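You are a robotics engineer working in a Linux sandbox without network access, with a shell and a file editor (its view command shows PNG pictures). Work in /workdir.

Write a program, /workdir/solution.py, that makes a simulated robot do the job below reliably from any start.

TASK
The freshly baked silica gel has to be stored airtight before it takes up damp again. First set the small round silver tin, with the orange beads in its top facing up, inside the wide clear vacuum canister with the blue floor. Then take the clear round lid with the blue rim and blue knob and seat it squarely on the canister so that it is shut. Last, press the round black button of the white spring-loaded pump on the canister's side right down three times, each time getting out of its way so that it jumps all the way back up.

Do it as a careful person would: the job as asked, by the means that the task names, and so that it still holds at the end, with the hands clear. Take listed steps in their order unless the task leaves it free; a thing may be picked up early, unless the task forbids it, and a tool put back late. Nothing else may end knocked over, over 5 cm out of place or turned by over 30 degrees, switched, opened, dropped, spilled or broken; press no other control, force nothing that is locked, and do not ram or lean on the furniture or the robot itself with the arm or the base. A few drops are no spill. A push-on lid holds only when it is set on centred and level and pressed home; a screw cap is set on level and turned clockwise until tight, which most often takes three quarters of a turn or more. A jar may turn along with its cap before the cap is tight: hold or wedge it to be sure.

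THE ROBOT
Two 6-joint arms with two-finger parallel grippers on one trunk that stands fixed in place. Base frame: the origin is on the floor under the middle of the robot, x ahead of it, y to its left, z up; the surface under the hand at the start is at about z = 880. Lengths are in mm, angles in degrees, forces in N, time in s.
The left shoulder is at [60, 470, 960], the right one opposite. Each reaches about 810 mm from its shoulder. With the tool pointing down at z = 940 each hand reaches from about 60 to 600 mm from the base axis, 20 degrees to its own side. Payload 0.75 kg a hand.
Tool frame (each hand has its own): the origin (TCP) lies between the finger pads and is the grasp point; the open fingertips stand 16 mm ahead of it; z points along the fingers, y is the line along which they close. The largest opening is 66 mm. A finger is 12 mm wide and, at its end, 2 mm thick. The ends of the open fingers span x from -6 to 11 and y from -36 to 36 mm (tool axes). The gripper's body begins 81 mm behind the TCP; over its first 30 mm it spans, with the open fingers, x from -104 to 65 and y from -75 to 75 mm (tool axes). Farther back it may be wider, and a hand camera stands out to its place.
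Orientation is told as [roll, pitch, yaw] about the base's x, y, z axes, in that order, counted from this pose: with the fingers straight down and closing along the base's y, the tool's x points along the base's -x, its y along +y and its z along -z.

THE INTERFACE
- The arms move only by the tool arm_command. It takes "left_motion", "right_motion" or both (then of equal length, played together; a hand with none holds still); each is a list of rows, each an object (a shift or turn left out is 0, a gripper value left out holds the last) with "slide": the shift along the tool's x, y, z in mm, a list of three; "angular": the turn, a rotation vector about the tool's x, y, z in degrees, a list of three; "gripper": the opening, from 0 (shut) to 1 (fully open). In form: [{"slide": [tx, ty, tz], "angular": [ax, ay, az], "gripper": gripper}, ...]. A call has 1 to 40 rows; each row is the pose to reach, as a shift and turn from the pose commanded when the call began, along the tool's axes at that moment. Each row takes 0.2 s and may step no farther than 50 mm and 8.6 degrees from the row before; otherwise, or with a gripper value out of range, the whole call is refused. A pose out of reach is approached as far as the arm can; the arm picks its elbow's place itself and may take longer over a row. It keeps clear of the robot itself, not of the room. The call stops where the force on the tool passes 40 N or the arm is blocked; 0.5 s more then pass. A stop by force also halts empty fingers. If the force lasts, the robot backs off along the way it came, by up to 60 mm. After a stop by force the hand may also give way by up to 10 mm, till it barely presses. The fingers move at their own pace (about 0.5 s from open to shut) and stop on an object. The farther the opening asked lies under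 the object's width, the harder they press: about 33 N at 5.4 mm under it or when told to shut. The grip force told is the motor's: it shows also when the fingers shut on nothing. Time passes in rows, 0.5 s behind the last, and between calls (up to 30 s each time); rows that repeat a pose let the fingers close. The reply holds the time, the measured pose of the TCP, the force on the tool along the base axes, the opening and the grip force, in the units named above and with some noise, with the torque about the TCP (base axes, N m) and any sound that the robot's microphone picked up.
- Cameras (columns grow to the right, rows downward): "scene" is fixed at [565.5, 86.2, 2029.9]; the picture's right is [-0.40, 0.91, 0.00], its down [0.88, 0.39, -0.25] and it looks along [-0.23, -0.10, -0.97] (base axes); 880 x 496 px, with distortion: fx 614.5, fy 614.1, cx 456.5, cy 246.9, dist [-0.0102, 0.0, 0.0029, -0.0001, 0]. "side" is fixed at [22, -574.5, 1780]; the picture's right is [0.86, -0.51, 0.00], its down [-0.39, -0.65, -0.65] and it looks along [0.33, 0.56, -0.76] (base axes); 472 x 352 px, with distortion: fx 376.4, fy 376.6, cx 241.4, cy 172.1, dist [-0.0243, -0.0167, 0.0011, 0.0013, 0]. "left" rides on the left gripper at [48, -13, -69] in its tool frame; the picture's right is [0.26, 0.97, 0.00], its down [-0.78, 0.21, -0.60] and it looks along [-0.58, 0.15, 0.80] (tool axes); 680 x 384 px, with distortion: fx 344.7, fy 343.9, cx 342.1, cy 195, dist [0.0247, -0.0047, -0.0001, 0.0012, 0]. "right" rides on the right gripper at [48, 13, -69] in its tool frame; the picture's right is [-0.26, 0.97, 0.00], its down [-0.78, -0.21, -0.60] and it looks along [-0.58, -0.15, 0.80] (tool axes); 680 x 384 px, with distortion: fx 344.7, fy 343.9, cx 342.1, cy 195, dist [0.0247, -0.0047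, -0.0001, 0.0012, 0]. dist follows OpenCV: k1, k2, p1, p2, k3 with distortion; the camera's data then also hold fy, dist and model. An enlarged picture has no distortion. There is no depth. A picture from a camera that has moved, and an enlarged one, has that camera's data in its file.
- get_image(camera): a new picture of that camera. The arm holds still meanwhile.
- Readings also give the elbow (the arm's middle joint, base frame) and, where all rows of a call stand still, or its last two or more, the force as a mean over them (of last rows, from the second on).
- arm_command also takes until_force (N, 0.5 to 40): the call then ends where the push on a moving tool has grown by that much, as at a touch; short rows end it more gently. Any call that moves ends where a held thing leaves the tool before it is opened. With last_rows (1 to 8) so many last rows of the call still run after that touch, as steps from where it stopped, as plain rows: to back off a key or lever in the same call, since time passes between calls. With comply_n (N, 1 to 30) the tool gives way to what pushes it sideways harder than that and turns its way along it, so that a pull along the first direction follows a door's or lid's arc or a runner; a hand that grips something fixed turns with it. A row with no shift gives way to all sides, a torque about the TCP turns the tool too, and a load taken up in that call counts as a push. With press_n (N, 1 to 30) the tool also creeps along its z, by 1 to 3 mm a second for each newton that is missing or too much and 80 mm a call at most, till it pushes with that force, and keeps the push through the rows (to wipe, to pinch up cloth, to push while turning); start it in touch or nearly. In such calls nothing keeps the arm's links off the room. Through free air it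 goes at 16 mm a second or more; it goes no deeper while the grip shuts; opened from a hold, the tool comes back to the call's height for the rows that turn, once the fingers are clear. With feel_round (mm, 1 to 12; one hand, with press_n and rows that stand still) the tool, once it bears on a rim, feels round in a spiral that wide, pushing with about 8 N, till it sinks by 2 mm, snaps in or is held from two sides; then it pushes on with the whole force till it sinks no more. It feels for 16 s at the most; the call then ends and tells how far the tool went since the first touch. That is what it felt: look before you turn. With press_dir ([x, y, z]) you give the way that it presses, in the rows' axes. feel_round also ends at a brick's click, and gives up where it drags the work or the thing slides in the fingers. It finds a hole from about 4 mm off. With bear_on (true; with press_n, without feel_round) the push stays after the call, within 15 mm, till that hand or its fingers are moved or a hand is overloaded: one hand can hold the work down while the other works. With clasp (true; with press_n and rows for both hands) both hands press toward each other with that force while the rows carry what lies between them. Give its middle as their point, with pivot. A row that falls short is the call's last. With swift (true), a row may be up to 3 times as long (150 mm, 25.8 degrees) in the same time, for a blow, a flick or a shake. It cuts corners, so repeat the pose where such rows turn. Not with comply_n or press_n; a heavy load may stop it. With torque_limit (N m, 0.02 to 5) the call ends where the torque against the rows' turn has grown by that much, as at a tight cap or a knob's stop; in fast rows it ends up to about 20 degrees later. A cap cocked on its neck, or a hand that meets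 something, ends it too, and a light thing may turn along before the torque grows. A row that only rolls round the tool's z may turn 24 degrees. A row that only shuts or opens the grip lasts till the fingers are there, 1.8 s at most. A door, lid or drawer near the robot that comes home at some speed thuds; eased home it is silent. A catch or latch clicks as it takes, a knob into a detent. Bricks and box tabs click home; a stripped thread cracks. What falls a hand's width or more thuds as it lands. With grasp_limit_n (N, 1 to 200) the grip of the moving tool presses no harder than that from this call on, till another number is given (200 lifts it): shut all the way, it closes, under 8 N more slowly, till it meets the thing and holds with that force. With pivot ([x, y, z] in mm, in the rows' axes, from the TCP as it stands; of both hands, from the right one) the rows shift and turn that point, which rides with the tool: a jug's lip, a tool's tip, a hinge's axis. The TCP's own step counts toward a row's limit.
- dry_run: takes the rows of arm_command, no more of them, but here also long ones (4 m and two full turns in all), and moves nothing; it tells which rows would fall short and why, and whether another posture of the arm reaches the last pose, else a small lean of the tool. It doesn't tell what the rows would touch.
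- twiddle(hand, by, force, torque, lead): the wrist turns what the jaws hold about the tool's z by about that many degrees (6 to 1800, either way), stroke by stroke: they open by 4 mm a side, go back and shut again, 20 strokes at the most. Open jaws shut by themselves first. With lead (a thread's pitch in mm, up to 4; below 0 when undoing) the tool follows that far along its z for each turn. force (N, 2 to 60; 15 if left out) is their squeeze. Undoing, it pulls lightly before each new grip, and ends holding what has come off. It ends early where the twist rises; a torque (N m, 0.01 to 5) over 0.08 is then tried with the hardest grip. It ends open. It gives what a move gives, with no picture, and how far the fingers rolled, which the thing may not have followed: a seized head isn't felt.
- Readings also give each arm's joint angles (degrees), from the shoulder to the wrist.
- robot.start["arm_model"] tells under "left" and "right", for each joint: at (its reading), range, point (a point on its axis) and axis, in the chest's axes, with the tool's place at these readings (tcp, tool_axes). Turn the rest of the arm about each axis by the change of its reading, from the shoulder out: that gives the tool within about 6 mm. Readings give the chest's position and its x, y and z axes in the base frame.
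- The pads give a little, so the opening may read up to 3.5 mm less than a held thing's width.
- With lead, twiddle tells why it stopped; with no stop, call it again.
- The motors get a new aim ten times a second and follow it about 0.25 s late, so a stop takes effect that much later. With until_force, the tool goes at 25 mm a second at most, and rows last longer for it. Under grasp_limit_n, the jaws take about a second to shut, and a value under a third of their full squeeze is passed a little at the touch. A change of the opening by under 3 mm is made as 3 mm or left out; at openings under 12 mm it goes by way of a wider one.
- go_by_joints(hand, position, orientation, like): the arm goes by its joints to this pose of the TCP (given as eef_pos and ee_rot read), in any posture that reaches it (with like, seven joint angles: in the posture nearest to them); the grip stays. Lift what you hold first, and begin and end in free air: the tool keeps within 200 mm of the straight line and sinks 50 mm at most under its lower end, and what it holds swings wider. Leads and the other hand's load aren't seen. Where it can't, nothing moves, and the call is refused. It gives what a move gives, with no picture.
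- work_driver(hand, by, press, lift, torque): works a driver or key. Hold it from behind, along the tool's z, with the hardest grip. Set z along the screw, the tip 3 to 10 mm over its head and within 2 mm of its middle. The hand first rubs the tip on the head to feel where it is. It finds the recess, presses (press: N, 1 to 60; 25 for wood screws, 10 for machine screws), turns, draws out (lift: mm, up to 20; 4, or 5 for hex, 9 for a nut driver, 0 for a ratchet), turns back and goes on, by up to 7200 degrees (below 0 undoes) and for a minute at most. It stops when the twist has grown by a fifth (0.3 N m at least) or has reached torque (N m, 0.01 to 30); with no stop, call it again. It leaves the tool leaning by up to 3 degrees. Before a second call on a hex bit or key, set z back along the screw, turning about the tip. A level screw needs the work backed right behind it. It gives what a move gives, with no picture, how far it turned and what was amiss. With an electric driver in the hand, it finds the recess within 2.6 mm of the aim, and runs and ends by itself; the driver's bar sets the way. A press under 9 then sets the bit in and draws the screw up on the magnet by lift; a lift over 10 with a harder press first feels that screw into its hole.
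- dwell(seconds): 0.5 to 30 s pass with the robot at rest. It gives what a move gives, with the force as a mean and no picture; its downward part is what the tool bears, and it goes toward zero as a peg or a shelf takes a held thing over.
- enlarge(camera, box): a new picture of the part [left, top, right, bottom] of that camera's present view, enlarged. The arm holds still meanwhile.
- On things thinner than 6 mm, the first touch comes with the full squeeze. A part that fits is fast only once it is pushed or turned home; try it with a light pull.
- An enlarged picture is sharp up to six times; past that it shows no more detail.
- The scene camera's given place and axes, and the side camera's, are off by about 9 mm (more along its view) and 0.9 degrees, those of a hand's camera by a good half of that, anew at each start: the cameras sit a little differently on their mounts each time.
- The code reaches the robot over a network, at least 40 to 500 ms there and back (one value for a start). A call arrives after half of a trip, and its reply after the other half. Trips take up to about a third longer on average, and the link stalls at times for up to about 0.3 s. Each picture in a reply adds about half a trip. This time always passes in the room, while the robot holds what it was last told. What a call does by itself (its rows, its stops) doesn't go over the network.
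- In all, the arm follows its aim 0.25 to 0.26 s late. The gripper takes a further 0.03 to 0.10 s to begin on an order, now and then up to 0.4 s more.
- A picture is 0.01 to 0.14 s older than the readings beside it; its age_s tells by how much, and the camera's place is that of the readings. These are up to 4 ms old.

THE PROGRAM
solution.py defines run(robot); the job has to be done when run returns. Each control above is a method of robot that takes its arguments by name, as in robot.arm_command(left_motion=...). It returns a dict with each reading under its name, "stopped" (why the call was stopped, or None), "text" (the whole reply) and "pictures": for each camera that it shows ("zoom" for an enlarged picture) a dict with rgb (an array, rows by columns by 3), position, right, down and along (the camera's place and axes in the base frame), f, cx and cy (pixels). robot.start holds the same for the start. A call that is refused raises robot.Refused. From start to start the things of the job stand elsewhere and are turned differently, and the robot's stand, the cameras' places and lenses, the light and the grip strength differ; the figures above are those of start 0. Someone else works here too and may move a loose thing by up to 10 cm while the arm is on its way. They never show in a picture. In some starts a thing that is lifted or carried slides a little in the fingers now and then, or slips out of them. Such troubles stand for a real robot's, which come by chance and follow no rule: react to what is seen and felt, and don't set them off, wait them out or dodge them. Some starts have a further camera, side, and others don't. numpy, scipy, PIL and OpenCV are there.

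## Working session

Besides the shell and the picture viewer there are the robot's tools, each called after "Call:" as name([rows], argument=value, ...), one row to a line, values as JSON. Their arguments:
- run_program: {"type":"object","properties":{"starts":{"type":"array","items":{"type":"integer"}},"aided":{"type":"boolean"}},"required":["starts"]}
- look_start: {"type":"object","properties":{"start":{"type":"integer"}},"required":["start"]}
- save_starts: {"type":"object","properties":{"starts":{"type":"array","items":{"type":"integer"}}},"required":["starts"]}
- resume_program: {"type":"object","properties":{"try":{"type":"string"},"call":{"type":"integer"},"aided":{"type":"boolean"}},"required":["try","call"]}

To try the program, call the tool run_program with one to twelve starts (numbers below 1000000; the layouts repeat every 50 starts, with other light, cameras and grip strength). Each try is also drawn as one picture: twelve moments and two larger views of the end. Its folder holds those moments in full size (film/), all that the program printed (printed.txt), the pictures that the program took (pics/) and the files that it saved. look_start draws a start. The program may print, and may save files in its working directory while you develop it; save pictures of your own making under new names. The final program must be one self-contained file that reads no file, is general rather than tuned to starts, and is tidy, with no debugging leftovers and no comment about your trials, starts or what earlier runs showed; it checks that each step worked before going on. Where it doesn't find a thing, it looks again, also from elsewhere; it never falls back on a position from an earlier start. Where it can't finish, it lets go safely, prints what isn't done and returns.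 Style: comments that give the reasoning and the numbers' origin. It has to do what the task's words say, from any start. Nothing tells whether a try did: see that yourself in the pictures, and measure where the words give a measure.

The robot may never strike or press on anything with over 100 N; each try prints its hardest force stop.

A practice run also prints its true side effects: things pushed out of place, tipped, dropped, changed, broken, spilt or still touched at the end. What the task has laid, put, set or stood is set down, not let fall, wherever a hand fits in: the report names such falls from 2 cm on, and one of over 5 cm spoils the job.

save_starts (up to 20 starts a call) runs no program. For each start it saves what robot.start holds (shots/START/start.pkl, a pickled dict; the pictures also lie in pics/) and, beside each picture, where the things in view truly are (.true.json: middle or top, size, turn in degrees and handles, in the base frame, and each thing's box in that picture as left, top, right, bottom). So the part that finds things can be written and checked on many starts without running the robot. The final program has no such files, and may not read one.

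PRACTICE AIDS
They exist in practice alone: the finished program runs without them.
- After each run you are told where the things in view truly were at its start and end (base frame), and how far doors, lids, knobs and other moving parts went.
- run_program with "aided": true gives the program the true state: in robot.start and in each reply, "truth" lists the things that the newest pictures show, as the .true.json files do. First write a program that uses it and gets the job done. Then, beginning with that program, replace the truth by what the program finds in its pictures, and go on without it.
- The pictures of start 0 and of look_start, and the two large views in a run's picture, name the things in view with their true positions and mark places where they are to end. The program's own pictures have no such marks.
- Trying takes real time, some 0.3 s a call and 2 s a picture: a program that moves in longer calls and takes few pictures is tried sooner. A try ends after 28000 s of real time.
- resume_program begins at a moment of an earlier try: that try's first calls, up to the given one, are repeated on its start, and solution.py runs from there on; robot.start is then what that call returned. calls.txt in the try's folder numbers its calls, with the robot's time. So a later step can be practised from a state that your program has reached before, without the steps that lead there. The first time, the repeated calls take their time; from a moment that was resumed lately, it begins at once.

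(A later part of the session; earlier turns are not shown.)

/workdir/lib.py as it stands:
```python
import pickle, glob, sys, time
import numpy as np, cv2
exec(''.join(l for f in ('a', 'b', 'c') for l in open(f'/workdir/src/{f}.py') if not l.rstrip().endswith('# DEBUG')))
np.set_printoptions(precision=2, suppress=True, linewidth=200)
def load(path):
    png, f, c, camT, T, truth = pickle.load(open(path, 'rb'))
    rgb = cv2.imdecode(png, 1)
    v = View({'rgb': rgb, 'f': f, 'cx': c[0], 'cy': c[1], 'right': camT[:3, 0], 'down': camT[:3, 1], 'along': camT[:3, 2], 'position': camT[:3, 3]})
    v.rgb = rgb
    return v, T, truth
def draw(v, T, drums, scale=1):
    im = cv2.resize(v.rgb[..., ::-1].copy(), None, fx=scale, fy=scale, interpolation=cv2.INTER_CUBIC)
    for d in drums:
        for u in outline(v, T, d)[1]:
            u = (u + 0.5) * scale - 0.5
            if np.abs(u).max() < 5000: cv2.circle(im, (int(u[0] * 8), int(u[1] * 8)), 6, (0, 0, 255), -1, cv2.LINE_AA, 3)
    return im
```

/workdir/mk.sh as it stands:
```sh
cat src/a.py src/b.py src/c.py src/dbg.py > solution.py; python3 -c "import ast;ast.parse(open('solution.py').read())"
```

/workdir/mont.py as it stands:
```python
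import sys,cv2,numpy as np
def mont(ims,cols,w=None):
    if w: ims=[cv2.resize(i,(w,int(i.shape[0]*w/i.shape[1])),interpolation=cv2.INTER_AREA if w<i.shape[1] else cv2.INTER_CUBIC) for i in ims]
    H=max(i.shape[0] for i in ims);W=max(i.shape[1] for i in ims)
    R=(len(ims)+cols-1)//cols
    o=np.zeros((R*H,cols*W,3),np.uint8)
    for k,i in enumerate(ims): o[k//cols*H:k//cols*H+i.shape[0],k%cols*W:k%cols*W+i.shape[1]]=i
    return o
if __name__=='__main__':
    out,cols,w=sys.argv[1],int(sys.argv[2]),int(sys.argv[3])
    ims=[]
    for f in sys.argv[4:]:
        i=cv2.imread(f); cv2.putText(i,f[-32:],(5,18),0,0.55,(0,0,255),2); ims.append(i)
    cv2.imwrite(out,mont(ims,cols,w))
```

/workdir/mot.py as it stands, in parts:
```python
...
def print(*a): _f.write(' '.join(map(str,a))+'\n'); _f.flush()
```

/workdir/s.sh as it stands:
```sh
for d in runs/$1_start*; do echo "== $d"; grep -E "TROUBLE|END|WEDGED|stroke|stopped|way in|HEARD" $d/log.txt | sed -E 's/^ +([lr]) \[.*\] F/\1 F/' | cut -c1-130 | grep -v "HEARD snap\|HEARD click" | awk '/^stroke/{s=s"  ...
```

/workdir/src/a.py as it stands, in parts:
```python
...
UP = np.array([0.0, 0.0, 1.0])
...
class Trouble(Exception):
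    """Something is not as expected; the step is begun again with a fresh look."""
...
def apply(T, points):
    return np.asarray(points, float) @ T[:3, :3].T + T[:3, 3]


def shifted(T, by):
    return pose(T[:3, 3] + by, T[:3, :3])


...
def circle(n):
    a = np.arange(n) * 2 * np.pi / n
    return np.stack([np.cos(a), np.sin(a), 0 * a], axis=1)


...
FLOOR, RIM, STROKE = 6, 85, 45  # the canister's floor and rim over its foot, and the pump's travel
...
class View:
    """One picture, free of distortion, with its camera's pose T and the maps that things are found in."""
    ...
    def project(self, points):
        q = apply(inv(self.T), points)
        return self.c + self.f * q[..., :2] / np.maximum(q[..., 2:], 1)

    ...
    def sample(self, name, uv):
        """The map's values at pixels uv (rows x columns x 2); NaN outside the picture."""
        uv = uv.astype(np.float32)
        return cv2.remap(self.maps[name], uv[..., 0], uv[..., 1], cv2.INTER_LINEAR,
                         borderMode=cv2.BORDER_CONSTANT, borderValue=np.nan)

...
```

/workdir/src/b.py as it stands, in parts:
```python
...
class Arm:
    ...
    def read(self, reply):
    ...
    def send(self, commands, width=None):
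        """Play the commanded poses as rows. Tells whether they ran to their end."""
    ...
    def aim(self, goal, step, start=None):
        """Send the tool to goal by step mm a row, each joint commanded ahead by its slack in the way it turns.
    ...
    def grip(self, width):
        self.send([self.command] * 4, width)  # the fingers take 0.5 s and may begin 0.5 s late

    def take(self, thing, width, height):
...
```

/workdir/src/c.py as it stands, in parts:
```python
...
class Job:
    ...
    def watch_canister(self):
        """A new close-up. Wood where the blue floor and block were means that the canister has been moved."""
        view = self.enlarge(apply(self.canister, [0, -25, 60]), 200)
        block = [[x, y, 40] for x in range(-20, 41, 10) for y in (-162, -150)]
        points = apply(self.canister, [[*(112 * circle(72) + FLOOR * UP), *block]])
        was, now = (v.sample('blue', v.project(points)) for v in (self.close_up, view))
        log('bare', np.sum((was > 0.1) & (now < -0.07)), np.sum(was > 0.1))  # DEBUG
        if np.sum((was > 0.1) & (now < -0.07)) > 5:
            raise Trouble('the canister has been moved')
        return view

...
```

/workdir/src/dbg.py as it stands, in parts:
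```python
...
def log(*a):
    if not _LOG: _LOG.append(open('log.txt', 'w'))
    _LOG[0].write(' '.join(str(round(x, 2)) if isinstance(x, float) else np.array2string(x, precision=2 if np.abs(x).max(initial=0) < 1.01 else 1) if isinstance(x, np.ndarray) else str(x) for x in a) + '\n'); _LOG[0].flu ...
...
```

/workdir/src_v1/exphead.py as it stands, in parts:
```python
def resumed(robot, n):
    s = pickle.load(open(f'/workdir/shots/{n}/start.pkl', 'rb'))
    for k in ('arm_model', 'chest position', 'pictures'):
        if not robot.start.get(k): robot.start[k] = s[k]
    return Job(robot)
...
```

```bash
cd /workdir && sed -n '/way in/,/seat_lid/p' runs/035_start34/log.txt | cut -c1-175
```

```text
way in 53 -20 [56 32  0] 23.49 roll -2.59
  r [ 362 -216 1085] err [-0.1 -1.7  0.3] [-0.3  0.4 -0. ] sag [1 1 3] F [ -1   1 -11] w 64.3  
  r [ 509   56 1085] err [  2.5   5.4 -13. ] [-1.3  0.5  0.2] sag [1 3 3] F [-18 -28 -10] w 64.3  
bare 0 68
  r [ 521   73 1033] err [-0.3 -1.1 -4.7] [-0.2  0.   0.1] sag [-1 -2 16] F [ 8 14  6] w 64.3  
bare 0 68
  r [527  82 998] err [-0.5 -2.2  6.8] [ 0.4 -0.4  0. ] sag [-1 -1 20] F [-17 -27  -4] w 64.3  
bare 0 68
  r [530  87 973] err [-0.5  1.  -0.5] [-0.1 -0.  -0.2] sag [ 0  1 14] F [-19 -30  -4] w 64.3  
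bare 0 68
  r [533  91 948] err [-0.4 -1.3 -0.7] [ 0.3 -0.  -0.2] sag [ 0  0 14] F [5 8 6] w 64.3  
  r [535  93 914] err [0.9 0.4 7.2] [ 0.5 -0.3  0.3] sag [ 1  1 15] F [ 7 10  8] w 64.0  
  r [535  93 904] err [ 1.9  1.2 13.5] [ 1.2 -0.6  0.1] sag [ 1  1 15] F [10 16 10] w 63.8  
  r [537  94 918] err [-0.2 -0.5  0.1] [-0.1  0.2  0.3] sag [ 1  1 15] F [-18 -26   2] w 63.8  
  r [537  94 918] err [-0.3 -1.2 -3.7] [-0.4  0.2  0.3] sag [ 1  1 15] F [ 7 12  5] w 65.9  
  r [529  90 908] err [0.1 0.8 1.1] [-0.3  0.   0.3] sag [ 1  1 15] F [21 33 -2] w 65.9  
  r [529  90 942] err [-0.9  1.  -2.3] [-0.2  0.1  0.5] sag [ 1  1 15] F [ -3  -2 -10] w 65.9  
  r [529  90 942] err [-0.5  1.2  2.8] [-0.   0.1  0.3] sag [ 1  0 17] F [ -3  -5 -10] w 0.0  
  r [530  87 973] err [ 0.8 -0.1  4.3] [ 0.5 -0.2 -0.3] sag [ 1  0 17] F [-21 -32  -5] w 0.0  
  r [527  82 998] err [ 0.   0.2 -2.4] [-0.5  0.5 -0.1] sag [ 1  0 13] F [21 34  3] w 0.0  
  r [ 521   73 1033] err [ 0.5  0.6 -6.8] [-0.8  0.5  0.2] sag [ 1  0 15] F [-2 -2 -9] w 0.0  
  r [ 521   73 1033] err [ 0.7 -0.9  2. ] [-0.5 -0.1  0.2] sag [ 0  0 22] F [-17 -27  -9] w 54.0 stopped in row 1 (right hand): the force on the tool passed its limit  
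  r [ 509   55 1085] err [  9.7  13.8 -39.1] [ 0.3 -0.2 -0. ] sag [ 0  0 22] F [-21 -30 -10] w 54.0 stopped in row 3 (right hand): the force on the tool passed its limit  
  r [ 509   55 1085] err [1.8 3.7 7.5] [ 1.4 -1.3 -0. ] sag [ 0  0 22] F [ 6 11 -2] w 54.0  
  r [ 290 -475 1160] err [-2.  -5.6 10. ] [ 1.7 -0.6  0. ] sag [-2 -4 14] F [  2   1 -10] w 54.0  
sighting [542.5 -80.  880. ] 0.9234025
  fit11 can S [491.2  70.2 880.3] [-0.7  0.4 -1. ] [0.8  0.45 1.   1.  ] true [490.0, 60.0, 886.0]
sighting [553.   91.5 880. ] 1.0
===== seat_lid
```

```bash
cd /workdir && ls runs/035_start25/pics | grep zoom.png | tr '\n' ' '; grep -n "enlarge" runs/035_start25/calls.txt | head -20 | tr '\n' ';'; for d in runs/02[0158]_start* runs/03[05]*; do echo -n "$(basename $d): "; grep "^bare" $d/log.txt | awk '{printf "%s ", $2}'; echo; done | awk '{m=0; for(i=2;i<=NF;i++) if($i>m) m=$i; if (m>2) print}'
```

```text
003_zoom.png 007_zoom.png 028_zoom.png 031_zoom.png 033_zoom.png 035_zoom.png 054_zoom.png 056_zoom.png 057_zoom.png 078_zoom.png 079_zoom.png 095_zoom.png 100_zoom.png 102_zoom.png 113_zoom.png 114_zoom.png 129_zoom.png 134_zoom.png 136_zoom.png 147_zoom.png 148_zoom.png 166_zoom.png 167_zoom.png 181_zoom.png 183_zoom.png 188_zoom.png 191_zoom.png 204_zoom.png 205_zoom.png 207_zoom.png 248_zoom.png 3:3 3.4 s enlarge;7:7 8.3 s enlarge;24:24 31.1 s enlarge;26:26 33.5 s enlarge;28:28 35.6 s enlarge;30:30 37.4 s enlarge;45:45 61.6 s enlarge;47:47 62.8 s enlarge;48:48 63.6 s enlarge;65:65 85.9 s enlarge;66:66 86.7 s enlarge;79:79 105.5 s enlarge;83:83 113.1 s enlarge;85:85 118.3 s enlarge;94:94 135.5 s enlarge;95:95 136.3 s enlarge;108:108 155.5 s enlarge;112:112 163.1 s enlarge;114:114 168.2 s enlarge;123:123 185.9 s enlarge;035_start25: 0 1 1 1 1 8 8 8 10 5 3 2 1 
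```

```bash
cd /workdir && python3 mont.py v/m.png 2 560 runs/035_start25/pics/078_zoom.png runs/035_start25/pics/095_zoom.png; for d in runs/02[0158]_start* runs/03[05]*; do echo -n "$(basename $d): "; grep "^bare" $d/log.txt | awk '{printf "%s/%s ", $2,$3}'; echo; done | grep -E " ([2-9]|[1-9][0-9])/"
```

```text
021_start5: 0/74 2/74 0/74 0/74 0/74 1/74 2/74 0/74 
025_start18: 0/86 1/86 0/86 0/86 0/86 2/86 0/86 0/86 0/86 
028_start26: 0/76 2/76 0/76 0/76 0/76 2/76 0/76 0/76 0/77 
030_start25: 0/86 1/86 1/86 1/86 2/86 
035_start25: 0/86 1/86 1/86 1/86 1/86 8/86 8/86 8/86 10/86 5/86 3/86 2/86 1/86 
```

View /workdir/v/m.png

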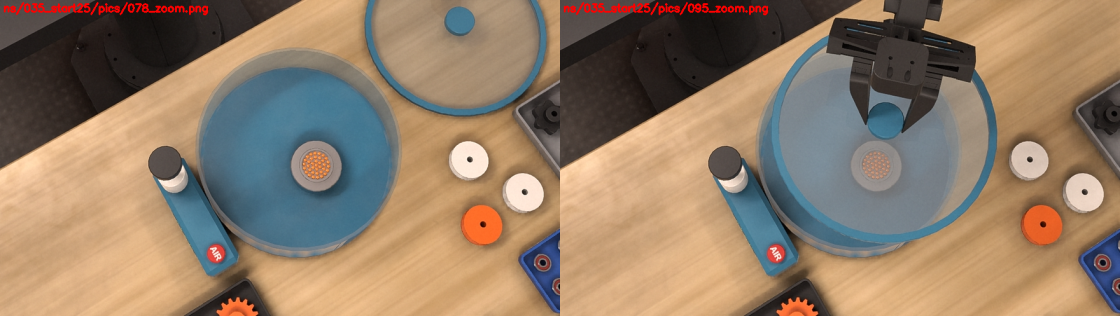

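```bash
cd /workdir && cat > t24.py <<'E'
from lib import *
import json
from PIL import Image
def V(p):
    j=json.load(open(p+'.json')); j['rgb']=np.array(Image.open(p+'.png').convert('RGB')); 
    j={k:v for k,v in j.items() if k!='dist' or v}
    return View(j)
d='runs/035_start25/'
_,can,_=load(d+'fit_019_pump.pkl')
a=V(d+'pics/078_zoom'); shift=np.array([7.7,-0.7,-0.6])
a.T=shifted(a.T,shift)
block = [[x, y, 40] for x in range(-20, 41, 10) for y in (-162, -150)]
points = apply(can, [[*(112 * circle(72) + FLOOR * UP), *block]])
was=a.sample('blue',a.project(points))
for n in ('095','100','129','134'):
    b=V(d+f'pics/{n}_zoom'); b.T=shifted(b.T,shift)
    now,dk=(b.sample(m,b.project(points)) for m in ('blue','dark'))
    k=(was>0.1)&(now<-0.07)
    print(n,k.sum(),now[k],dk[k])
    for mv in ([20,0,0],[0,30,0],[-40,0,0],[0,-60,0]):
        now,dk=(b.sample(m,b.project(points-mv)) for m in ('blue','dark'))
        k=(was>0.1)&(now<-0.07); print('   moved',mv,k.sum(),(k&(dk<0.6)).sum())
E
python3 t24.py
```

```text
095 8 [-0.07 -0.07 -0.08 -0.08 -0.08 -0.08 -0.09 -0.1 ] [0.79 0.8  0.8  0.79 0.79 0.8  0.79 0.77]
   moved [20, 0, 0] 5 0
   moved [0, 30, 0] 27 25
   moved [-40, 0, 0] 32 31
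   moved [0, -60, 0] 21 20
100 0 [] []
   moved [20, 0, 0] 1 1
   moved [0, 30, 0] 25 25
   moved [-40, 0, 0] 34 34
   moved [0, -60, 0] 36 36
129 8 [-0.07 -0.08 -0.08 -0.08 -0.08 -0.07 -0.08 -0.09] [0.8  0.79 0.79 0.79 0.8  0.79 0.8  0.78]
   moved [20, 0, 0] 5 0
   moved [0, 30, 0] 27 25
   moved [-40, 0, 0] 33 31
   moved [0, -60, 0] 21 21
134 0 [] []
   moved [20, 0, 0] 0 0
   moved [0, 30, 0] 25 25
   moved [-40, 0, 0] 34 34
   moved [0, -60, 0] 36 36
```

```bash
cd /workdir && python3 - <<'E'
c=open('src/c.py').read(); b=open('src/b.py').read()
def rep(s,a,n):
    assert s.count(a)==1,(s.count(a),a)
    return s.replace(a,n)
c=rep(c,'''        was, now = (v.sample('blue', v.project(points)) for v in (self.close_up, view))
        log('bare', np.sum((was > 0.1) & (now < -0.07)), np.sum(was > 0.1))  # DEBUG
        if np.sum((was > 0.1) & (now < -0.07)) > 5:
''','''        was, now = (v.sample('blue', v.project(points)) for v in (self.close_up, view))
        bright = view.sample('dark', view.project(points)) < 0.6  # in warm light the black hand is as yellow as wood
        log('bare', np.sum((was > 0.1) & (now < -0.07) & bright), np.sum(was > 0.1))  # DEBUG
        if np.sum((was > 0.1) & (now < -0.07) & bright) > 5:
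''')
b=rep(b,'''        self.send([self.command] * 4, width)  # the fingers take 0.5 s and may begin 0.5 s late
''','''        """The fingers take 0.5 s and may begin 0.5 s late. A stop by force halts them, so the order is repeated."""
        if not any(self.send([self.command] * 4, width) for _ in range(3)):
            raise Trouble(f"the {self.side} hand's fingers were stopped")
''')
open('src/c.py','w').write(c); open('src/b.py','w').write(b)
E
sh mk.sh
```

```text
(no output)
```

Call:
run_program(starts=[35], aided=true)

```text
start 35: the program ran to its end; ended at 113 s after 71 calls; force stops 1, the hardest at 63 N; side effects: none; picture: runs/036_start35/film.png
truly, at the start (base frame, mm): silica gel tin middle [429.0, -291.0, 891.0], turned -44.0 degrees; vacuum canister inside top [540.0, -40.0, 886.0], turned 0.0 degrees; canister lid middle [500.0, 250.0, 898.0], turned 90.0 degrees; vacuum canister middle [540.0, -63.0, 922.0], turned 0.0 degrees; vacuum pump middle [490.0, -190.0, 1014.0], slid to -0.0 (shut 0.0, open 45.0); air valve middle [595.0, -190.0, 922.0], slid to -0.0 (shut 0.0, open 2.0)
truly, at the end (base frame, mm): silica gel tin middle [573.0, -16.0, 897.0], turned -33.0 degrees; vacuum canister inside top [540.0, -40.0, 886.0], turned 0.0 degrees; canister lid middle [511.0, 241.0, 898.0], turned 89.0 degrees; vacuum canister middle [540.0, -63.0, 922.0], turned 0.0 degrees; vacuum pump middle [490.0, -190.0, 1014.0], slid to -0.0 (shut 0.0, open 45.0); belt pulley middle [660.0, 150.0, 889.0], turned -79.0 degrees; star knob middle [672.0, 276.0, 897.0], turned 31.0 degrees; belt pulley middle [730.0, 185.0, 889.0], turned -147.0 degrees; star knob middle [672.0, 340.0, 897.0], turned 37.0 degrees; assembly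 bench drawer two middle [535.0, 184.0, 764.0], slid to 0.0 (shut 0.0, open 380.0); belt pulley middle [735.0, 115.0, 889.0], turned 174.0 degrees; parts tray middle [702.0, 340.0, 889.0], turned -89.0 degrees; star knob middle [731.0, 341.0, 897.0], turned 14.0 degrees; star knob middle [669.0, 401.0, 897.0], turned 69.0 degrees; ball bearing middle [811.0, 192.0, 887.0], turned -105.0 degrees; ball bearing middle [812.0, 227.0, 887.0], turned 169.0 degrees
truly, parts that move: vacuum pump slides from 0 (shut) to 45 (open) mm: -0 at the start, -0 to -0 on the way, -0 at the end; air valve slides from 0 (shut) to 2 (open) mm: -0 at the start, -0 to -0 on the way, -0 at the end; assembly bench drawer three slides from 0 (shut) to 380 (open) mm: 0 at the start, 0 to 0 on the way, 0 at the end; assembly bench drawer two slides from 0 (shut) to 380 (open) mm: 0 at the start, 0 to 0 on the way, 0 at the end; printer twenty-one power switch turns from -9 (shut) to 9 (open) degrees: 9 at the start, 9 to 9 on the way, 9 at the end
the left hand was stopped on its way; looking again
the left hand was stopped on its way; looking again
the left hand was stopped on its way; looking again
the left hand was stopped on its way; looking again
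the left hand was stopped on its way; looking again
the left hand was stopped on its way; looking again
the left hand was stopped on its way; looking again
the left hand was stopped on its way; looking again
the left hand was stopped on its way; looking again
the left hand was stopped on its way; looking again
the left hand was stopped on its way; looking again
the left hand was stopped on its way; looking again
Not done: shut the lid, press the pump three times
While clearing away: the left hand was stopped on its way
```

```bash
cd /workdir && sh s.sh 036
```

```text
== runs/036_start35
way in 35 0 [24 24  0] 26.61 roll -0.2
TROUBLE the left hand was stopped on its way
TROUBLE the left hand was stopped on its way
TROUBLE the left hand was stopped on its way
TROUBLE the left hand was stopped on its way
TROUBLE the left hand was stopped on its way
TROUBLE the left hand was stopped on its way
TROUBLE the left hand was stopped on its way
TROUBLE the left hand was stopped on its way
l F [-2  1  2] w 66.0 stopped in row 5 (left hand): the force on the tool passed its limit a 
TROUBLE the left hand was stopped on its way
TROUBLE the left hand was stopped on its way
TROUBLE the left hand was stopped on its way
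TROUBLE the left hand was stopped on its way
END [573.0, -16.0, 897.0] 0 [540.0, -40.0, 886.0] [511.0, 241.0, 898.0] 0
strokes
```

```bash
cd /workdir && sed -n '/seat_lid/,$p' runs/036_start35/log.txt | cut -c1-260; ls runs/036_start35/film
```

```text
===== seat_lid
  fit12 pump S [542.8 -35.5 880.1] [ 0.05  0.16 -0.71] [1. 1.] true [540.0, -40.0, 886.0]
sighting [504.  252.5 880. ] 1.0
  fit13 lid S [506.7 254.7 883. ] [-0.04  0.54 -0.  ] [1. 1. 1.] true [500.0, 250.0, 898.0] 0
off seat [-39.7 289.7 -82.5]
lid tilt 50
  l [ 417  298 1085] err [-1.3  0.3 -7.1] [0.9 0.7 0.1] sag [0 0 0] F [-1  1  6] w 66.0  
  l [ 417  298 1033] err [-0.5  1.   0.6] [-0.   0.1 -0. ] sag [1 0 7] F [ 0 -1  5] w 66.0  
left mount [-3.5 -2.1 -3.9  0.  -0.  -0.2] 0.98
  fit14 lid H [501.7 244.7 886. ] [-0.4 -1.8 -0. ] [0.5  0.57 0.86] true [500.0, 250.0, 898.0] 0
  fit15 lid H [501.7 244.7 886. ] [-0.4 -1.8 -0. ] [0.5  0.57 0.86] true [500.0, 250.0, 898.0] 0
  l [456 266 973] err [1.5 1.9 1.1] [ 0.1  0.1 -0.1] sag [ 2 -1  6] F [ 0 -2  7] w 66.0  
  fit16 lid H [498.5 247.5 886.6] [-0.1 -2.  -0. ] [0.34 0.43 0.75] true [500.0, 250.0, 898.0] 0
  l [472 259 945] err [-6.1  2.5 17.5] [-0.7  0.1 -0. ] sag [ 0 -3  5] F [-8  5  2] w 66.0  
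  fit17 lid H [495.7 246.2 886.2] [-0.6 -1.3 -0. ] [0.33 0.43 0.86] true [500.0, 250.0, 898.0] 0
  l [493 248 920] err [-20.5   8.5  30.7] [-0.1 -0.2 -0.6] sag [  6  -6 -12] F [-9  6  3] w 66.0  
TROUBLE the left hand was stopped on its way
  l [ 472  256 1085] err [  -0.5   -0.4 -134.3] [ 0.2  0.  -0.1] sag [  6  -6 -12] F [-1  4  0] w 66.0  
TROUBLE the left hand was stopped on its way
  l [ 472  256 1085] err [   0.4    0.  -133.8] [-0.  -0.2 -0. ] sag [  6  -6 -12] F [-4  2  1] w 66.0  
TROUBLE the left hand was stopped on its way
  l [ 472  256 1085] err [   0.6   -0.2 -133.6] [-0.1 -0.1  0.2] sag [  6  -6 -12] F [-3  0  2] w 66.0  
TROUBLE the left hand was stopped on its way
  l [ 473  256 1085] err [   0.2   -0.2 -134.1] [ 0.1 -0.1 -0.1] sag [  6  -6 -12] F [-5  0  2] w 66.0  
TROUBLE the left hand was stopped on its way
  l [ 473  255 1085] err [   0.1   -0.2 -136.2] [0.1 0.3 0. ] sag [  6  -6 -12] F [-5  2  3] w 66.0  
TROUBLE the left hand was stopped on its way
  l [ 473  255 1085] err [   0.2    0.  -137.9] [ 0.1  0.1 -0. ] sag [  6  -6 -12] F [-6  2  3] w 66.0  
TROUBLE the left hand was stopped on its way
  l [ 473  255 1085] err [   0.3   -0.3 -140.8] [-0.1  0.3  0.3] sag [  6  -6 -12] F [-4  2  2] w 66.0  
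TROUBLE the left hand was stopped on its way
  l [ 474  255 1085] err [  16.4  -10.9 -184.7] [-4.  -8.2  0.2] sag [  6  -6 -12] F [-2  1  2] w 66.0 stopped in row 5 (left hand): the force on the tool passed its limit a 
  l [ 474  255 1085] err [  13.6  -11.6 -112.1] [-1.  -5.2 -0.7] sag [  6  -6 -12] F [-1 -6 -4] w 66.0  
TROUBLE the left hand was stopped on its way
  l [ 487  243 1085] err [  14.5  -11.6 -109.5] [-1.5 -4.8 -0.2] sag [  6  -6 -12] F [ 1 -4 -8] w 66.0  
TROUBLE the left hand was stopped on its way
  l [ 502  232 1085] err [  13.9  -10.3 -108.5] [-1.4 -4.8 -0. ] sag [  6  -6 -12] F [  0   0 -10] w 66.0  
TROUBLE the left hand was stopped on its way
  l [ 516  221 1085] err [  13.8  -11.9 -107.7] [-1.2 -4.7 -0.1] sag [  6  -6 -12] F [  0   0 -10] w 66.0  
TROUBLE the left hand was stopped on its way
  l [ 529  209 1085] err [  12.9  -12.6 -107.4] [-1.3 -4.6 -0.2] sag [  6  -6 -12] F [  0   1 -10] w 66.0  
END [573.0, -16.0, 897.0] 0 [540.0, -40.0, 886.0] [511.0, 241.0, 898.0] 0
00_0s.png
01_8s.png
02_20s.png
03_33s.png
04_46s.png
05_57s.png
06_64s.png
07_71s.png
08_79s.png
09_91s.png
10_104s.png
11_113s.png
```

View /workdir/runs/036_start35/film.png

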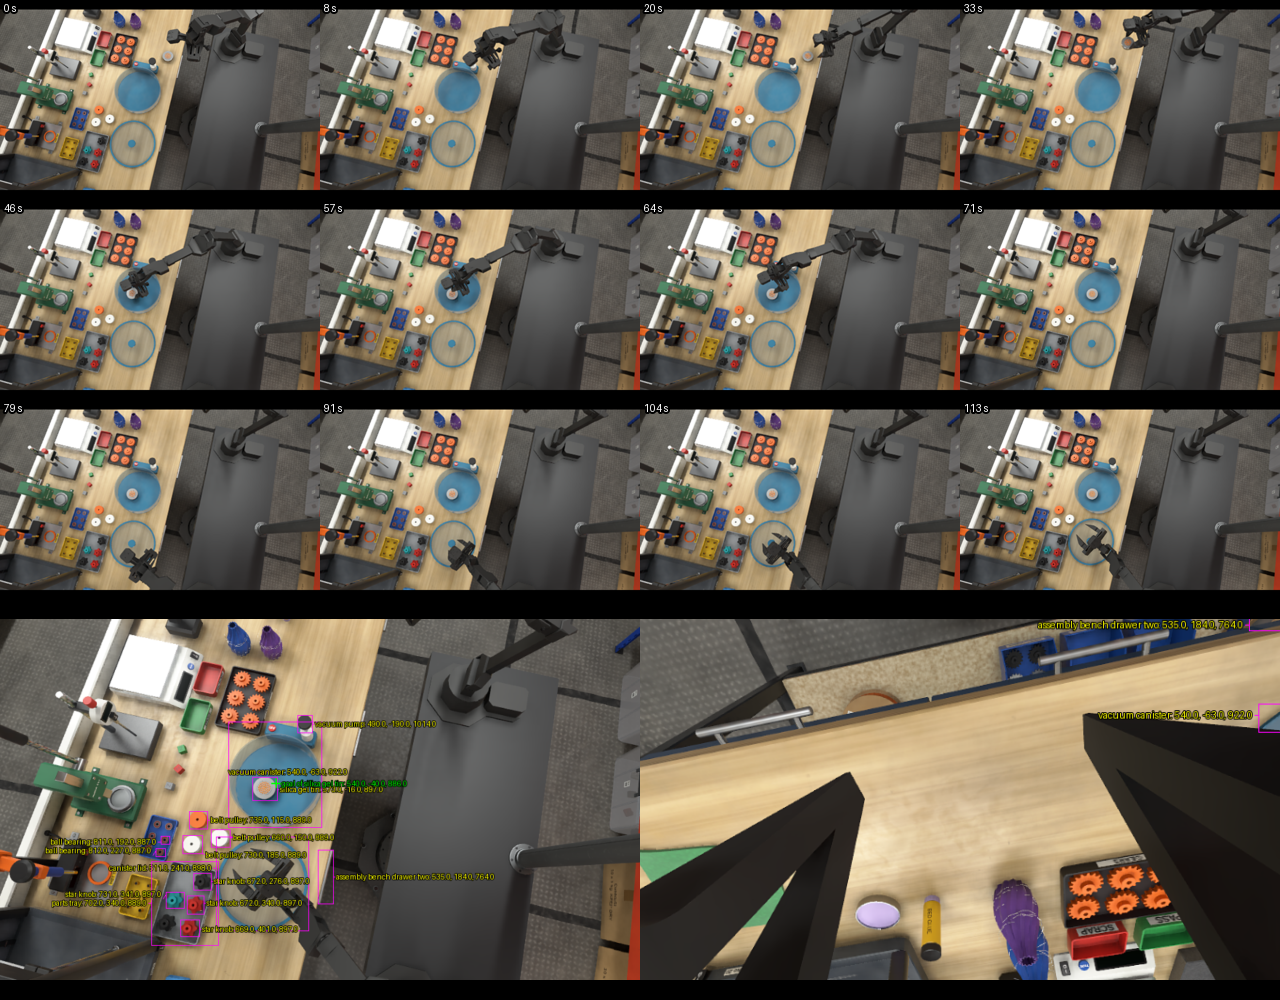

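```bash
cd /workdir && sed -n 44,62p runs/036_start35/calls.txt | tr '\n' ';'; python3 - <<'E'
import pickle,numpy as np
np.set_printoptions(precision=1,suppress=True,linewidth=200)
J=pickle.load(open('/workdir/runs/036_start35/jlog.pkl','rb'))
for j in J:
    if j[0]=='left': print(j[1],j[2],j[5])
s=pickle.load(open('/workdir/shots/35/start.pkl','rb'))
print(s['arm_model']['left']['range'])
E
```

```text
44 70.8 s get_image;45 71.5 s enlarge;46 72.7 s get_image;47 73.3 s enlarge;48 74.5 s enlarge;49 77.3 s arm_command;50 79.0 s arm_command;51 79.5 s get_image;52 80.1 s get_image;53 83.2 s arm_command;54 83.6 s get_image;55 85.3 s arm_command;56 85.7 s get_image;57 87.3 s arm_command;58 88.5 s arm_command;59 89.6 s arm_command;60 90.9 s arm_command;61 92.1 s arm_command;62 93.2 s arm_command;[26.  -5.6 95.2 -0.6 71.5  0.4] [25.8 -5.1 94.9 -0.1 71.4 -0.1] None
[ 25.5  -5.5 103.8   0.2  61.9  -0.3] [ 25.2  -5.1 103.7   0.8  61.5  -0.7] None
[ 27.7  -3.8 127.2 -18.8   5.2  19.5] [ 28.3  -3.4 127.7 -24.    4.4  25.3] None
[ 27.9  -0.7 126.6 -37.7   2.8  38.9] [  28.6    3.   126.  -122.     3.1  123.4] None
[ 27.9   2.1 125.5 -55.1   1.6  56. ] [ 28.5  13.4 121.5  19.3  -7.4 -17.8] None
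[ 28.1   2.  125.5 -54.9   1.8  55.7] [ 28.6  -7.9 110.2  -4.8  24.    5.5] None
[ 28.1   2.  125.5 -60.4   1.7  61.2] [ 28.8  -7.9 110.2  -5.2  24.2   5.8] None
[ 28.1   2.1 125.4 -65.9   1.8  66.9] [ 28.7  -7.9 110.3  -5.3  23.9   5.8] None
[ 28.1   2.2 125.5 -73.3   1.7  74.1] [ 28.8  -7.8 110.2  -5.8  23.8   6.5] None
[ 28.2   2.5 125.4 -71.5   1.7  72.3] [ 28.8  -7.7 110.3  -5.8  23.6   6.3] None
[ 28.1   2.8 125.4 -76.5   1.7  77.3] [ 28.8  -7.6 110.   -5.7  24.1   6.2] None
[ 28.2   3.2 125.4 -85.2   1.8  86.4] [ 28.8  -7.6 109.9  -5.7  24.2   6.1] None
[  28.8   13.9  128.6 -173.3   23.   175.2] [  28.8   -7.4  109.6 -185.9  -24.6  186.7] stopped in row 5 (left hand): the force on the tool passed its limit at 63 N (the readings are from after the stop); the commanded pose is now the measured one
[  29.1    2.6  122.8 -121.1    3.4  121.1] [  28.6   -7.4  109.6 -185.9  -24.6  186.7] None
[  29.9    5.6  121.7 -155.3    9.4  154.9] [  29.5   -5.4  110.3 -192.4  -17.   191.9] None
[  30.5    8.9  120.6 -162.    16.4  161.2] [  30.2   -2.8  110.3 -207.2  -10.2  206.2] None
[  31.3   12.6  118.7 -163.9   23.1  162.6] [ 30.9  -0.  110.1 -75.3   6.   73.7] None
[  32.    16.5  116.5 -165.5   29.5  163.6] [  31.6    3.3  109.1 -130.4    8.7  128. ] None
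[[-175.0, 175.0], [-104.0, 70.0], [0.0, 0.0], [2.0, 178.0], [-175.0, 175.0], [-105.0, 126.0], [-175.0, 175.0]]
```

```bash
cd /workdir && cat > e1.py <<'E'
def run(robot):
    job = resumed(robot, 35)
    arm = job.left
    send = robot.arm_command
    def spy(**k):
        r = send(**k); log(len(k['left_motion']), {a: b for a, b in r.items() if a not in ('pictures', 'truth') and not a.startswith(('right', 'chest', 'left', 'text'))}, r['text'][:900]); return r
    robot.arm_command = spy
    arm.aim(shifted(arm.T, [25, -12, -35]), 12)
    arm.aim(shifted(arm.T, [0, 0, 100]), 20)
E
cat src/a.py src/b.py src/c.py src/dbg.py src/exphead.py e1.py > solution.py
```

```text
(no output)
```

Call:
resume_program(try="runs/036_start35", call=56)

```text
start 35: the program ran to its end; ended at 89 s after 2 calls; force stops 0; side effects: none; picture: runs/037_start35/film.png
truly, at the start (base frame, mm): silica gel tin middle [429.0, -291.0, 891.0], turned -44.0 degrees; vacuum canister inside top [540.0, -40.0, 886.0], turned 0.0 degrees; canister lid middle [500.0, 250.0, 898.0], turned 90.0 degrees; vacuum canister middle [540.0, -63.0, 922.0], turned 0.0 degrees; vacuum pump middle [490.0, -190.0, 1014.0], slid to -0.0 (shut 0.0, open 45.0); air valve middle [595.0, -190.0, 922.0], slid to -0.0 (shut 0.0, open 2.0)
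truly, at the end (base frame, mm): silica gel tin middle [573.0, -16.0, 897.0], turned -33.0 degrees; vacuum canister inside top [540.0, -40.0, 886.0], turned 0.0 degrees; canister lid middle [500.0, 250.0, 898.0], turned 90.0 degrees; vacuum canister middle [540.0, -63.0, 922.0], turned 0.0 degrees; vacuum pump middle [490.0, -190.0, 1014.0], slid to -0.0 (shut 0.0, open 45.0); star knob middle [669.0, 277.0, 897.0], turned 31.0 degrees; assembly bench drawer two middle [535.0, 184.0, 764.0], slid to 0.0 (shut 0.0, open 380.0); star knob middle [670.0, 341.0, 897.0], turned 36.0 degrees; belt pulley middle [660.0, 150.0, 889.0], turned -79.0 degrees; star knob middle [668.0, 402.0, 897.0], turned 68.0 degrees; parts tray middle [700.0, 340.0, 889.0], turned -90.0 degrees; star knob middle [729.0, 341.0, 897.0], turned 13.0 degrees; belt pulley middle [730.0, 185.0, 889.0], turned -147.0 degrees; star knob middle [731.0, 402.0, 897.0], turned -122.0 degrees; belt pulley middle [735.0, 115.0, 889.0], turned 174.0 degrees; printer twenty-one power switch middle [727.0, 464.0, 903.0], turned to 9.0 degrees (shut -9.0, open 9.0)
truly, parts that move: vacuum pump slides from 0 (shut) to 45 (open) mm: -0 at the start, -0 to -0 on the way, -0 at the end; air valve slides from 0 (shut) to 2 (open) mm: -0 at the start, -0 to -0 on the way, -0 at the end; assembly bench drawer three slides from 0 (shut) to 380 (open) mm: 0 at the start, 0 to 0 on the way, 0 at the end; assembly bench drawer two slides from 0 (shut) to 380 (open) mm: 0 at the start, 0 to 0 on the way, 0 at the end; printer twenty-one power switch turns from -9 (shut) to 9 (open) degrees: 9 at the start, 9 to 9 on the way, 9 at the end
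```

```bash
cd /workdir && cat runs/037_start35/log.txt | cut -c1-1200; python3 - <<'E'
import pickle,glob,numpy as np
out=[]
for d in sorted(glob.glob('/workdir/runs/0[23]*/jlog.pkl')):
    J=pickle.load(open(d,'rb'))
    m={s:min([abs(j[1][4]) for j in J if j[0]==s] or [999]) for s in ('left','right')}
    q4={s:max([abs(j[1][3]) for j in J if j[0]==s] or [0]) for s in ('left','right')}
    if min(m.values())<14: out.append(f"{d.split('/')[3]} L {m['left']:.0f}/{q4['left']:.0f} R {m['right']:.0f}/{q4['right']:.0f}")
print('; '.join(out))
E
```

```text
5 {'stopped': None, 'time': 87.4} time: 87.4
left_eef_pos: [475.7, 255.9, 947.5]
left_ee_rot: [0.3, -51.3, -26.2]
left_wrist_force: [-10.0, 4.4, 4.1]
left_ft_torque: [0.24, 0.13, 0.28]
left_width: 66.0
left_grasp_force: 0.1
left_joint angles: [27.9, 2.9, 0.0, 124.9, -59.3, 1.9, 60.3]
left_elbow: [126.0, 435.0, 1256.9]
left hand out of reach, approached as far as the arm can: row 2 (row 2: the arm can't take that pose from this posture; short by 9.0 mm and 0.0 degrees)
right_eef_pos: [286.2, -476.3, 1165.2]
right_ee_rot: [1.0, -0.1, -0.1]
right_wrist_force: [3.8, 1.2, 1.2]
right_ft_torque: [0.09, -0.18, -0.01]
right_width: 66.0
right_grasp_force: 0.2
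right_joint angles: [-2.5, -21.7, 0.0, 91.4, 1.1, 110.3, -2.1]
right_elbow: [5.0, -468.1, 1261.2]
left joints allow a turn about the tool's z of: [300.0, -100.0]
chest position: [-0.2, -0.2, 960.2]
chest axes: [[1.0, 0.0, 0.0], [0.0, 1.0, 0.0], [0.0, 0.0, 1.0]]
  l [491 250 927] err [-15.4   6.2  20.2] [0.1 0.9 0. ] sag [0 0 0] F [-10   4   4] w 66.0  
7 {'stopped': None, 'time': 88.5} time: 88.5
left_eef_pos: [476.0, 255.8, 947.6]
left_ee_rot: [0.5, -51.3, -26.4]
left_wrist_force: [-0.6, 2.3, -0.7]
left_ft_torque: [-0.2, 0.02, -0.1]
left_width: 66.0
left_grasp_force: 0.0
left_joint angles: [28.0, 3.0, 0.0, 124.9, -63.5, 1.9, 64.3]
left_elbow: [126.0, 435.0, 1256.9]
left hand out of reach, approached as far as the arm can: row 1 (row 1: the arm can't take that pose from this posture; short by 24.0 mm and 0.0 degrees)
right_eef_pos: [286.1, -476.3, 1165.3]
right_ee_rot: [1.0, -0.1, -0.1]
right_wrist_force: [4.6, 1.1, 1.2]
right_ft_torque: [0.05, -0.12, 0.0]
right_width: 66.0
right_grasp_force: 0.1
right_joint angles: [-2.6, -21.7, 0.0, 91.4, 1.1, 110.3, -2.2]
right_elbow: [5.0, -468.1, 1261.2]
left joints allow a turn about the tool's z of: [290.0, -120.0]
chest position: [-0.2, -0.2, 960.2]
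chest axes: [[1.0, 0.0, 0.0], [0.0, 1.0, 0.0], [0.0, 0.0, 1.0]]
  l [ 476  256 1048] err [  0.3  -0.1 -99.9] [ 0.1 -0.1 -0. ] sag [0 0 0] F [-1  2 -1] w 66.0  
021_start3 L 19/14 R 13/13; 021_start30 L 1/44 R 15/12; 021_start38 L 6/54 R 16/5; 021_start4 L 22/4 R 14/17; 025_start10 L 18/6 R 13/19; 025_start12 L 11/9 R 17/20; 025_start13 L 20/6 R 13/2; 025_start16 L 10/15 R 16/10; 025_start18 L 20/6 R 10/4; 025_start3 L 18/17 R 13/11; 025_start4 L 22/2 R 13/16; 025_start7 L 22/8 R 11/13; 028_start0 L 20/5 R 12/11; 028_start1 L 20/7 R 13/12; 028_start14 L 16/21 R 13/20; 028_start26 L 1/19 R 20/31; 028_start27 L 20/14 R 13/9; 028_start29 L 21/4 R 11/19; 028_start31 L 4/146 R 20/26; 035_start25 L 10/54 R 15/20; 035_start34 L 23/17 R 10/36; 036_start35 L 2/173 R 11/8; 037_start35 L 2/61 R 999/0
```

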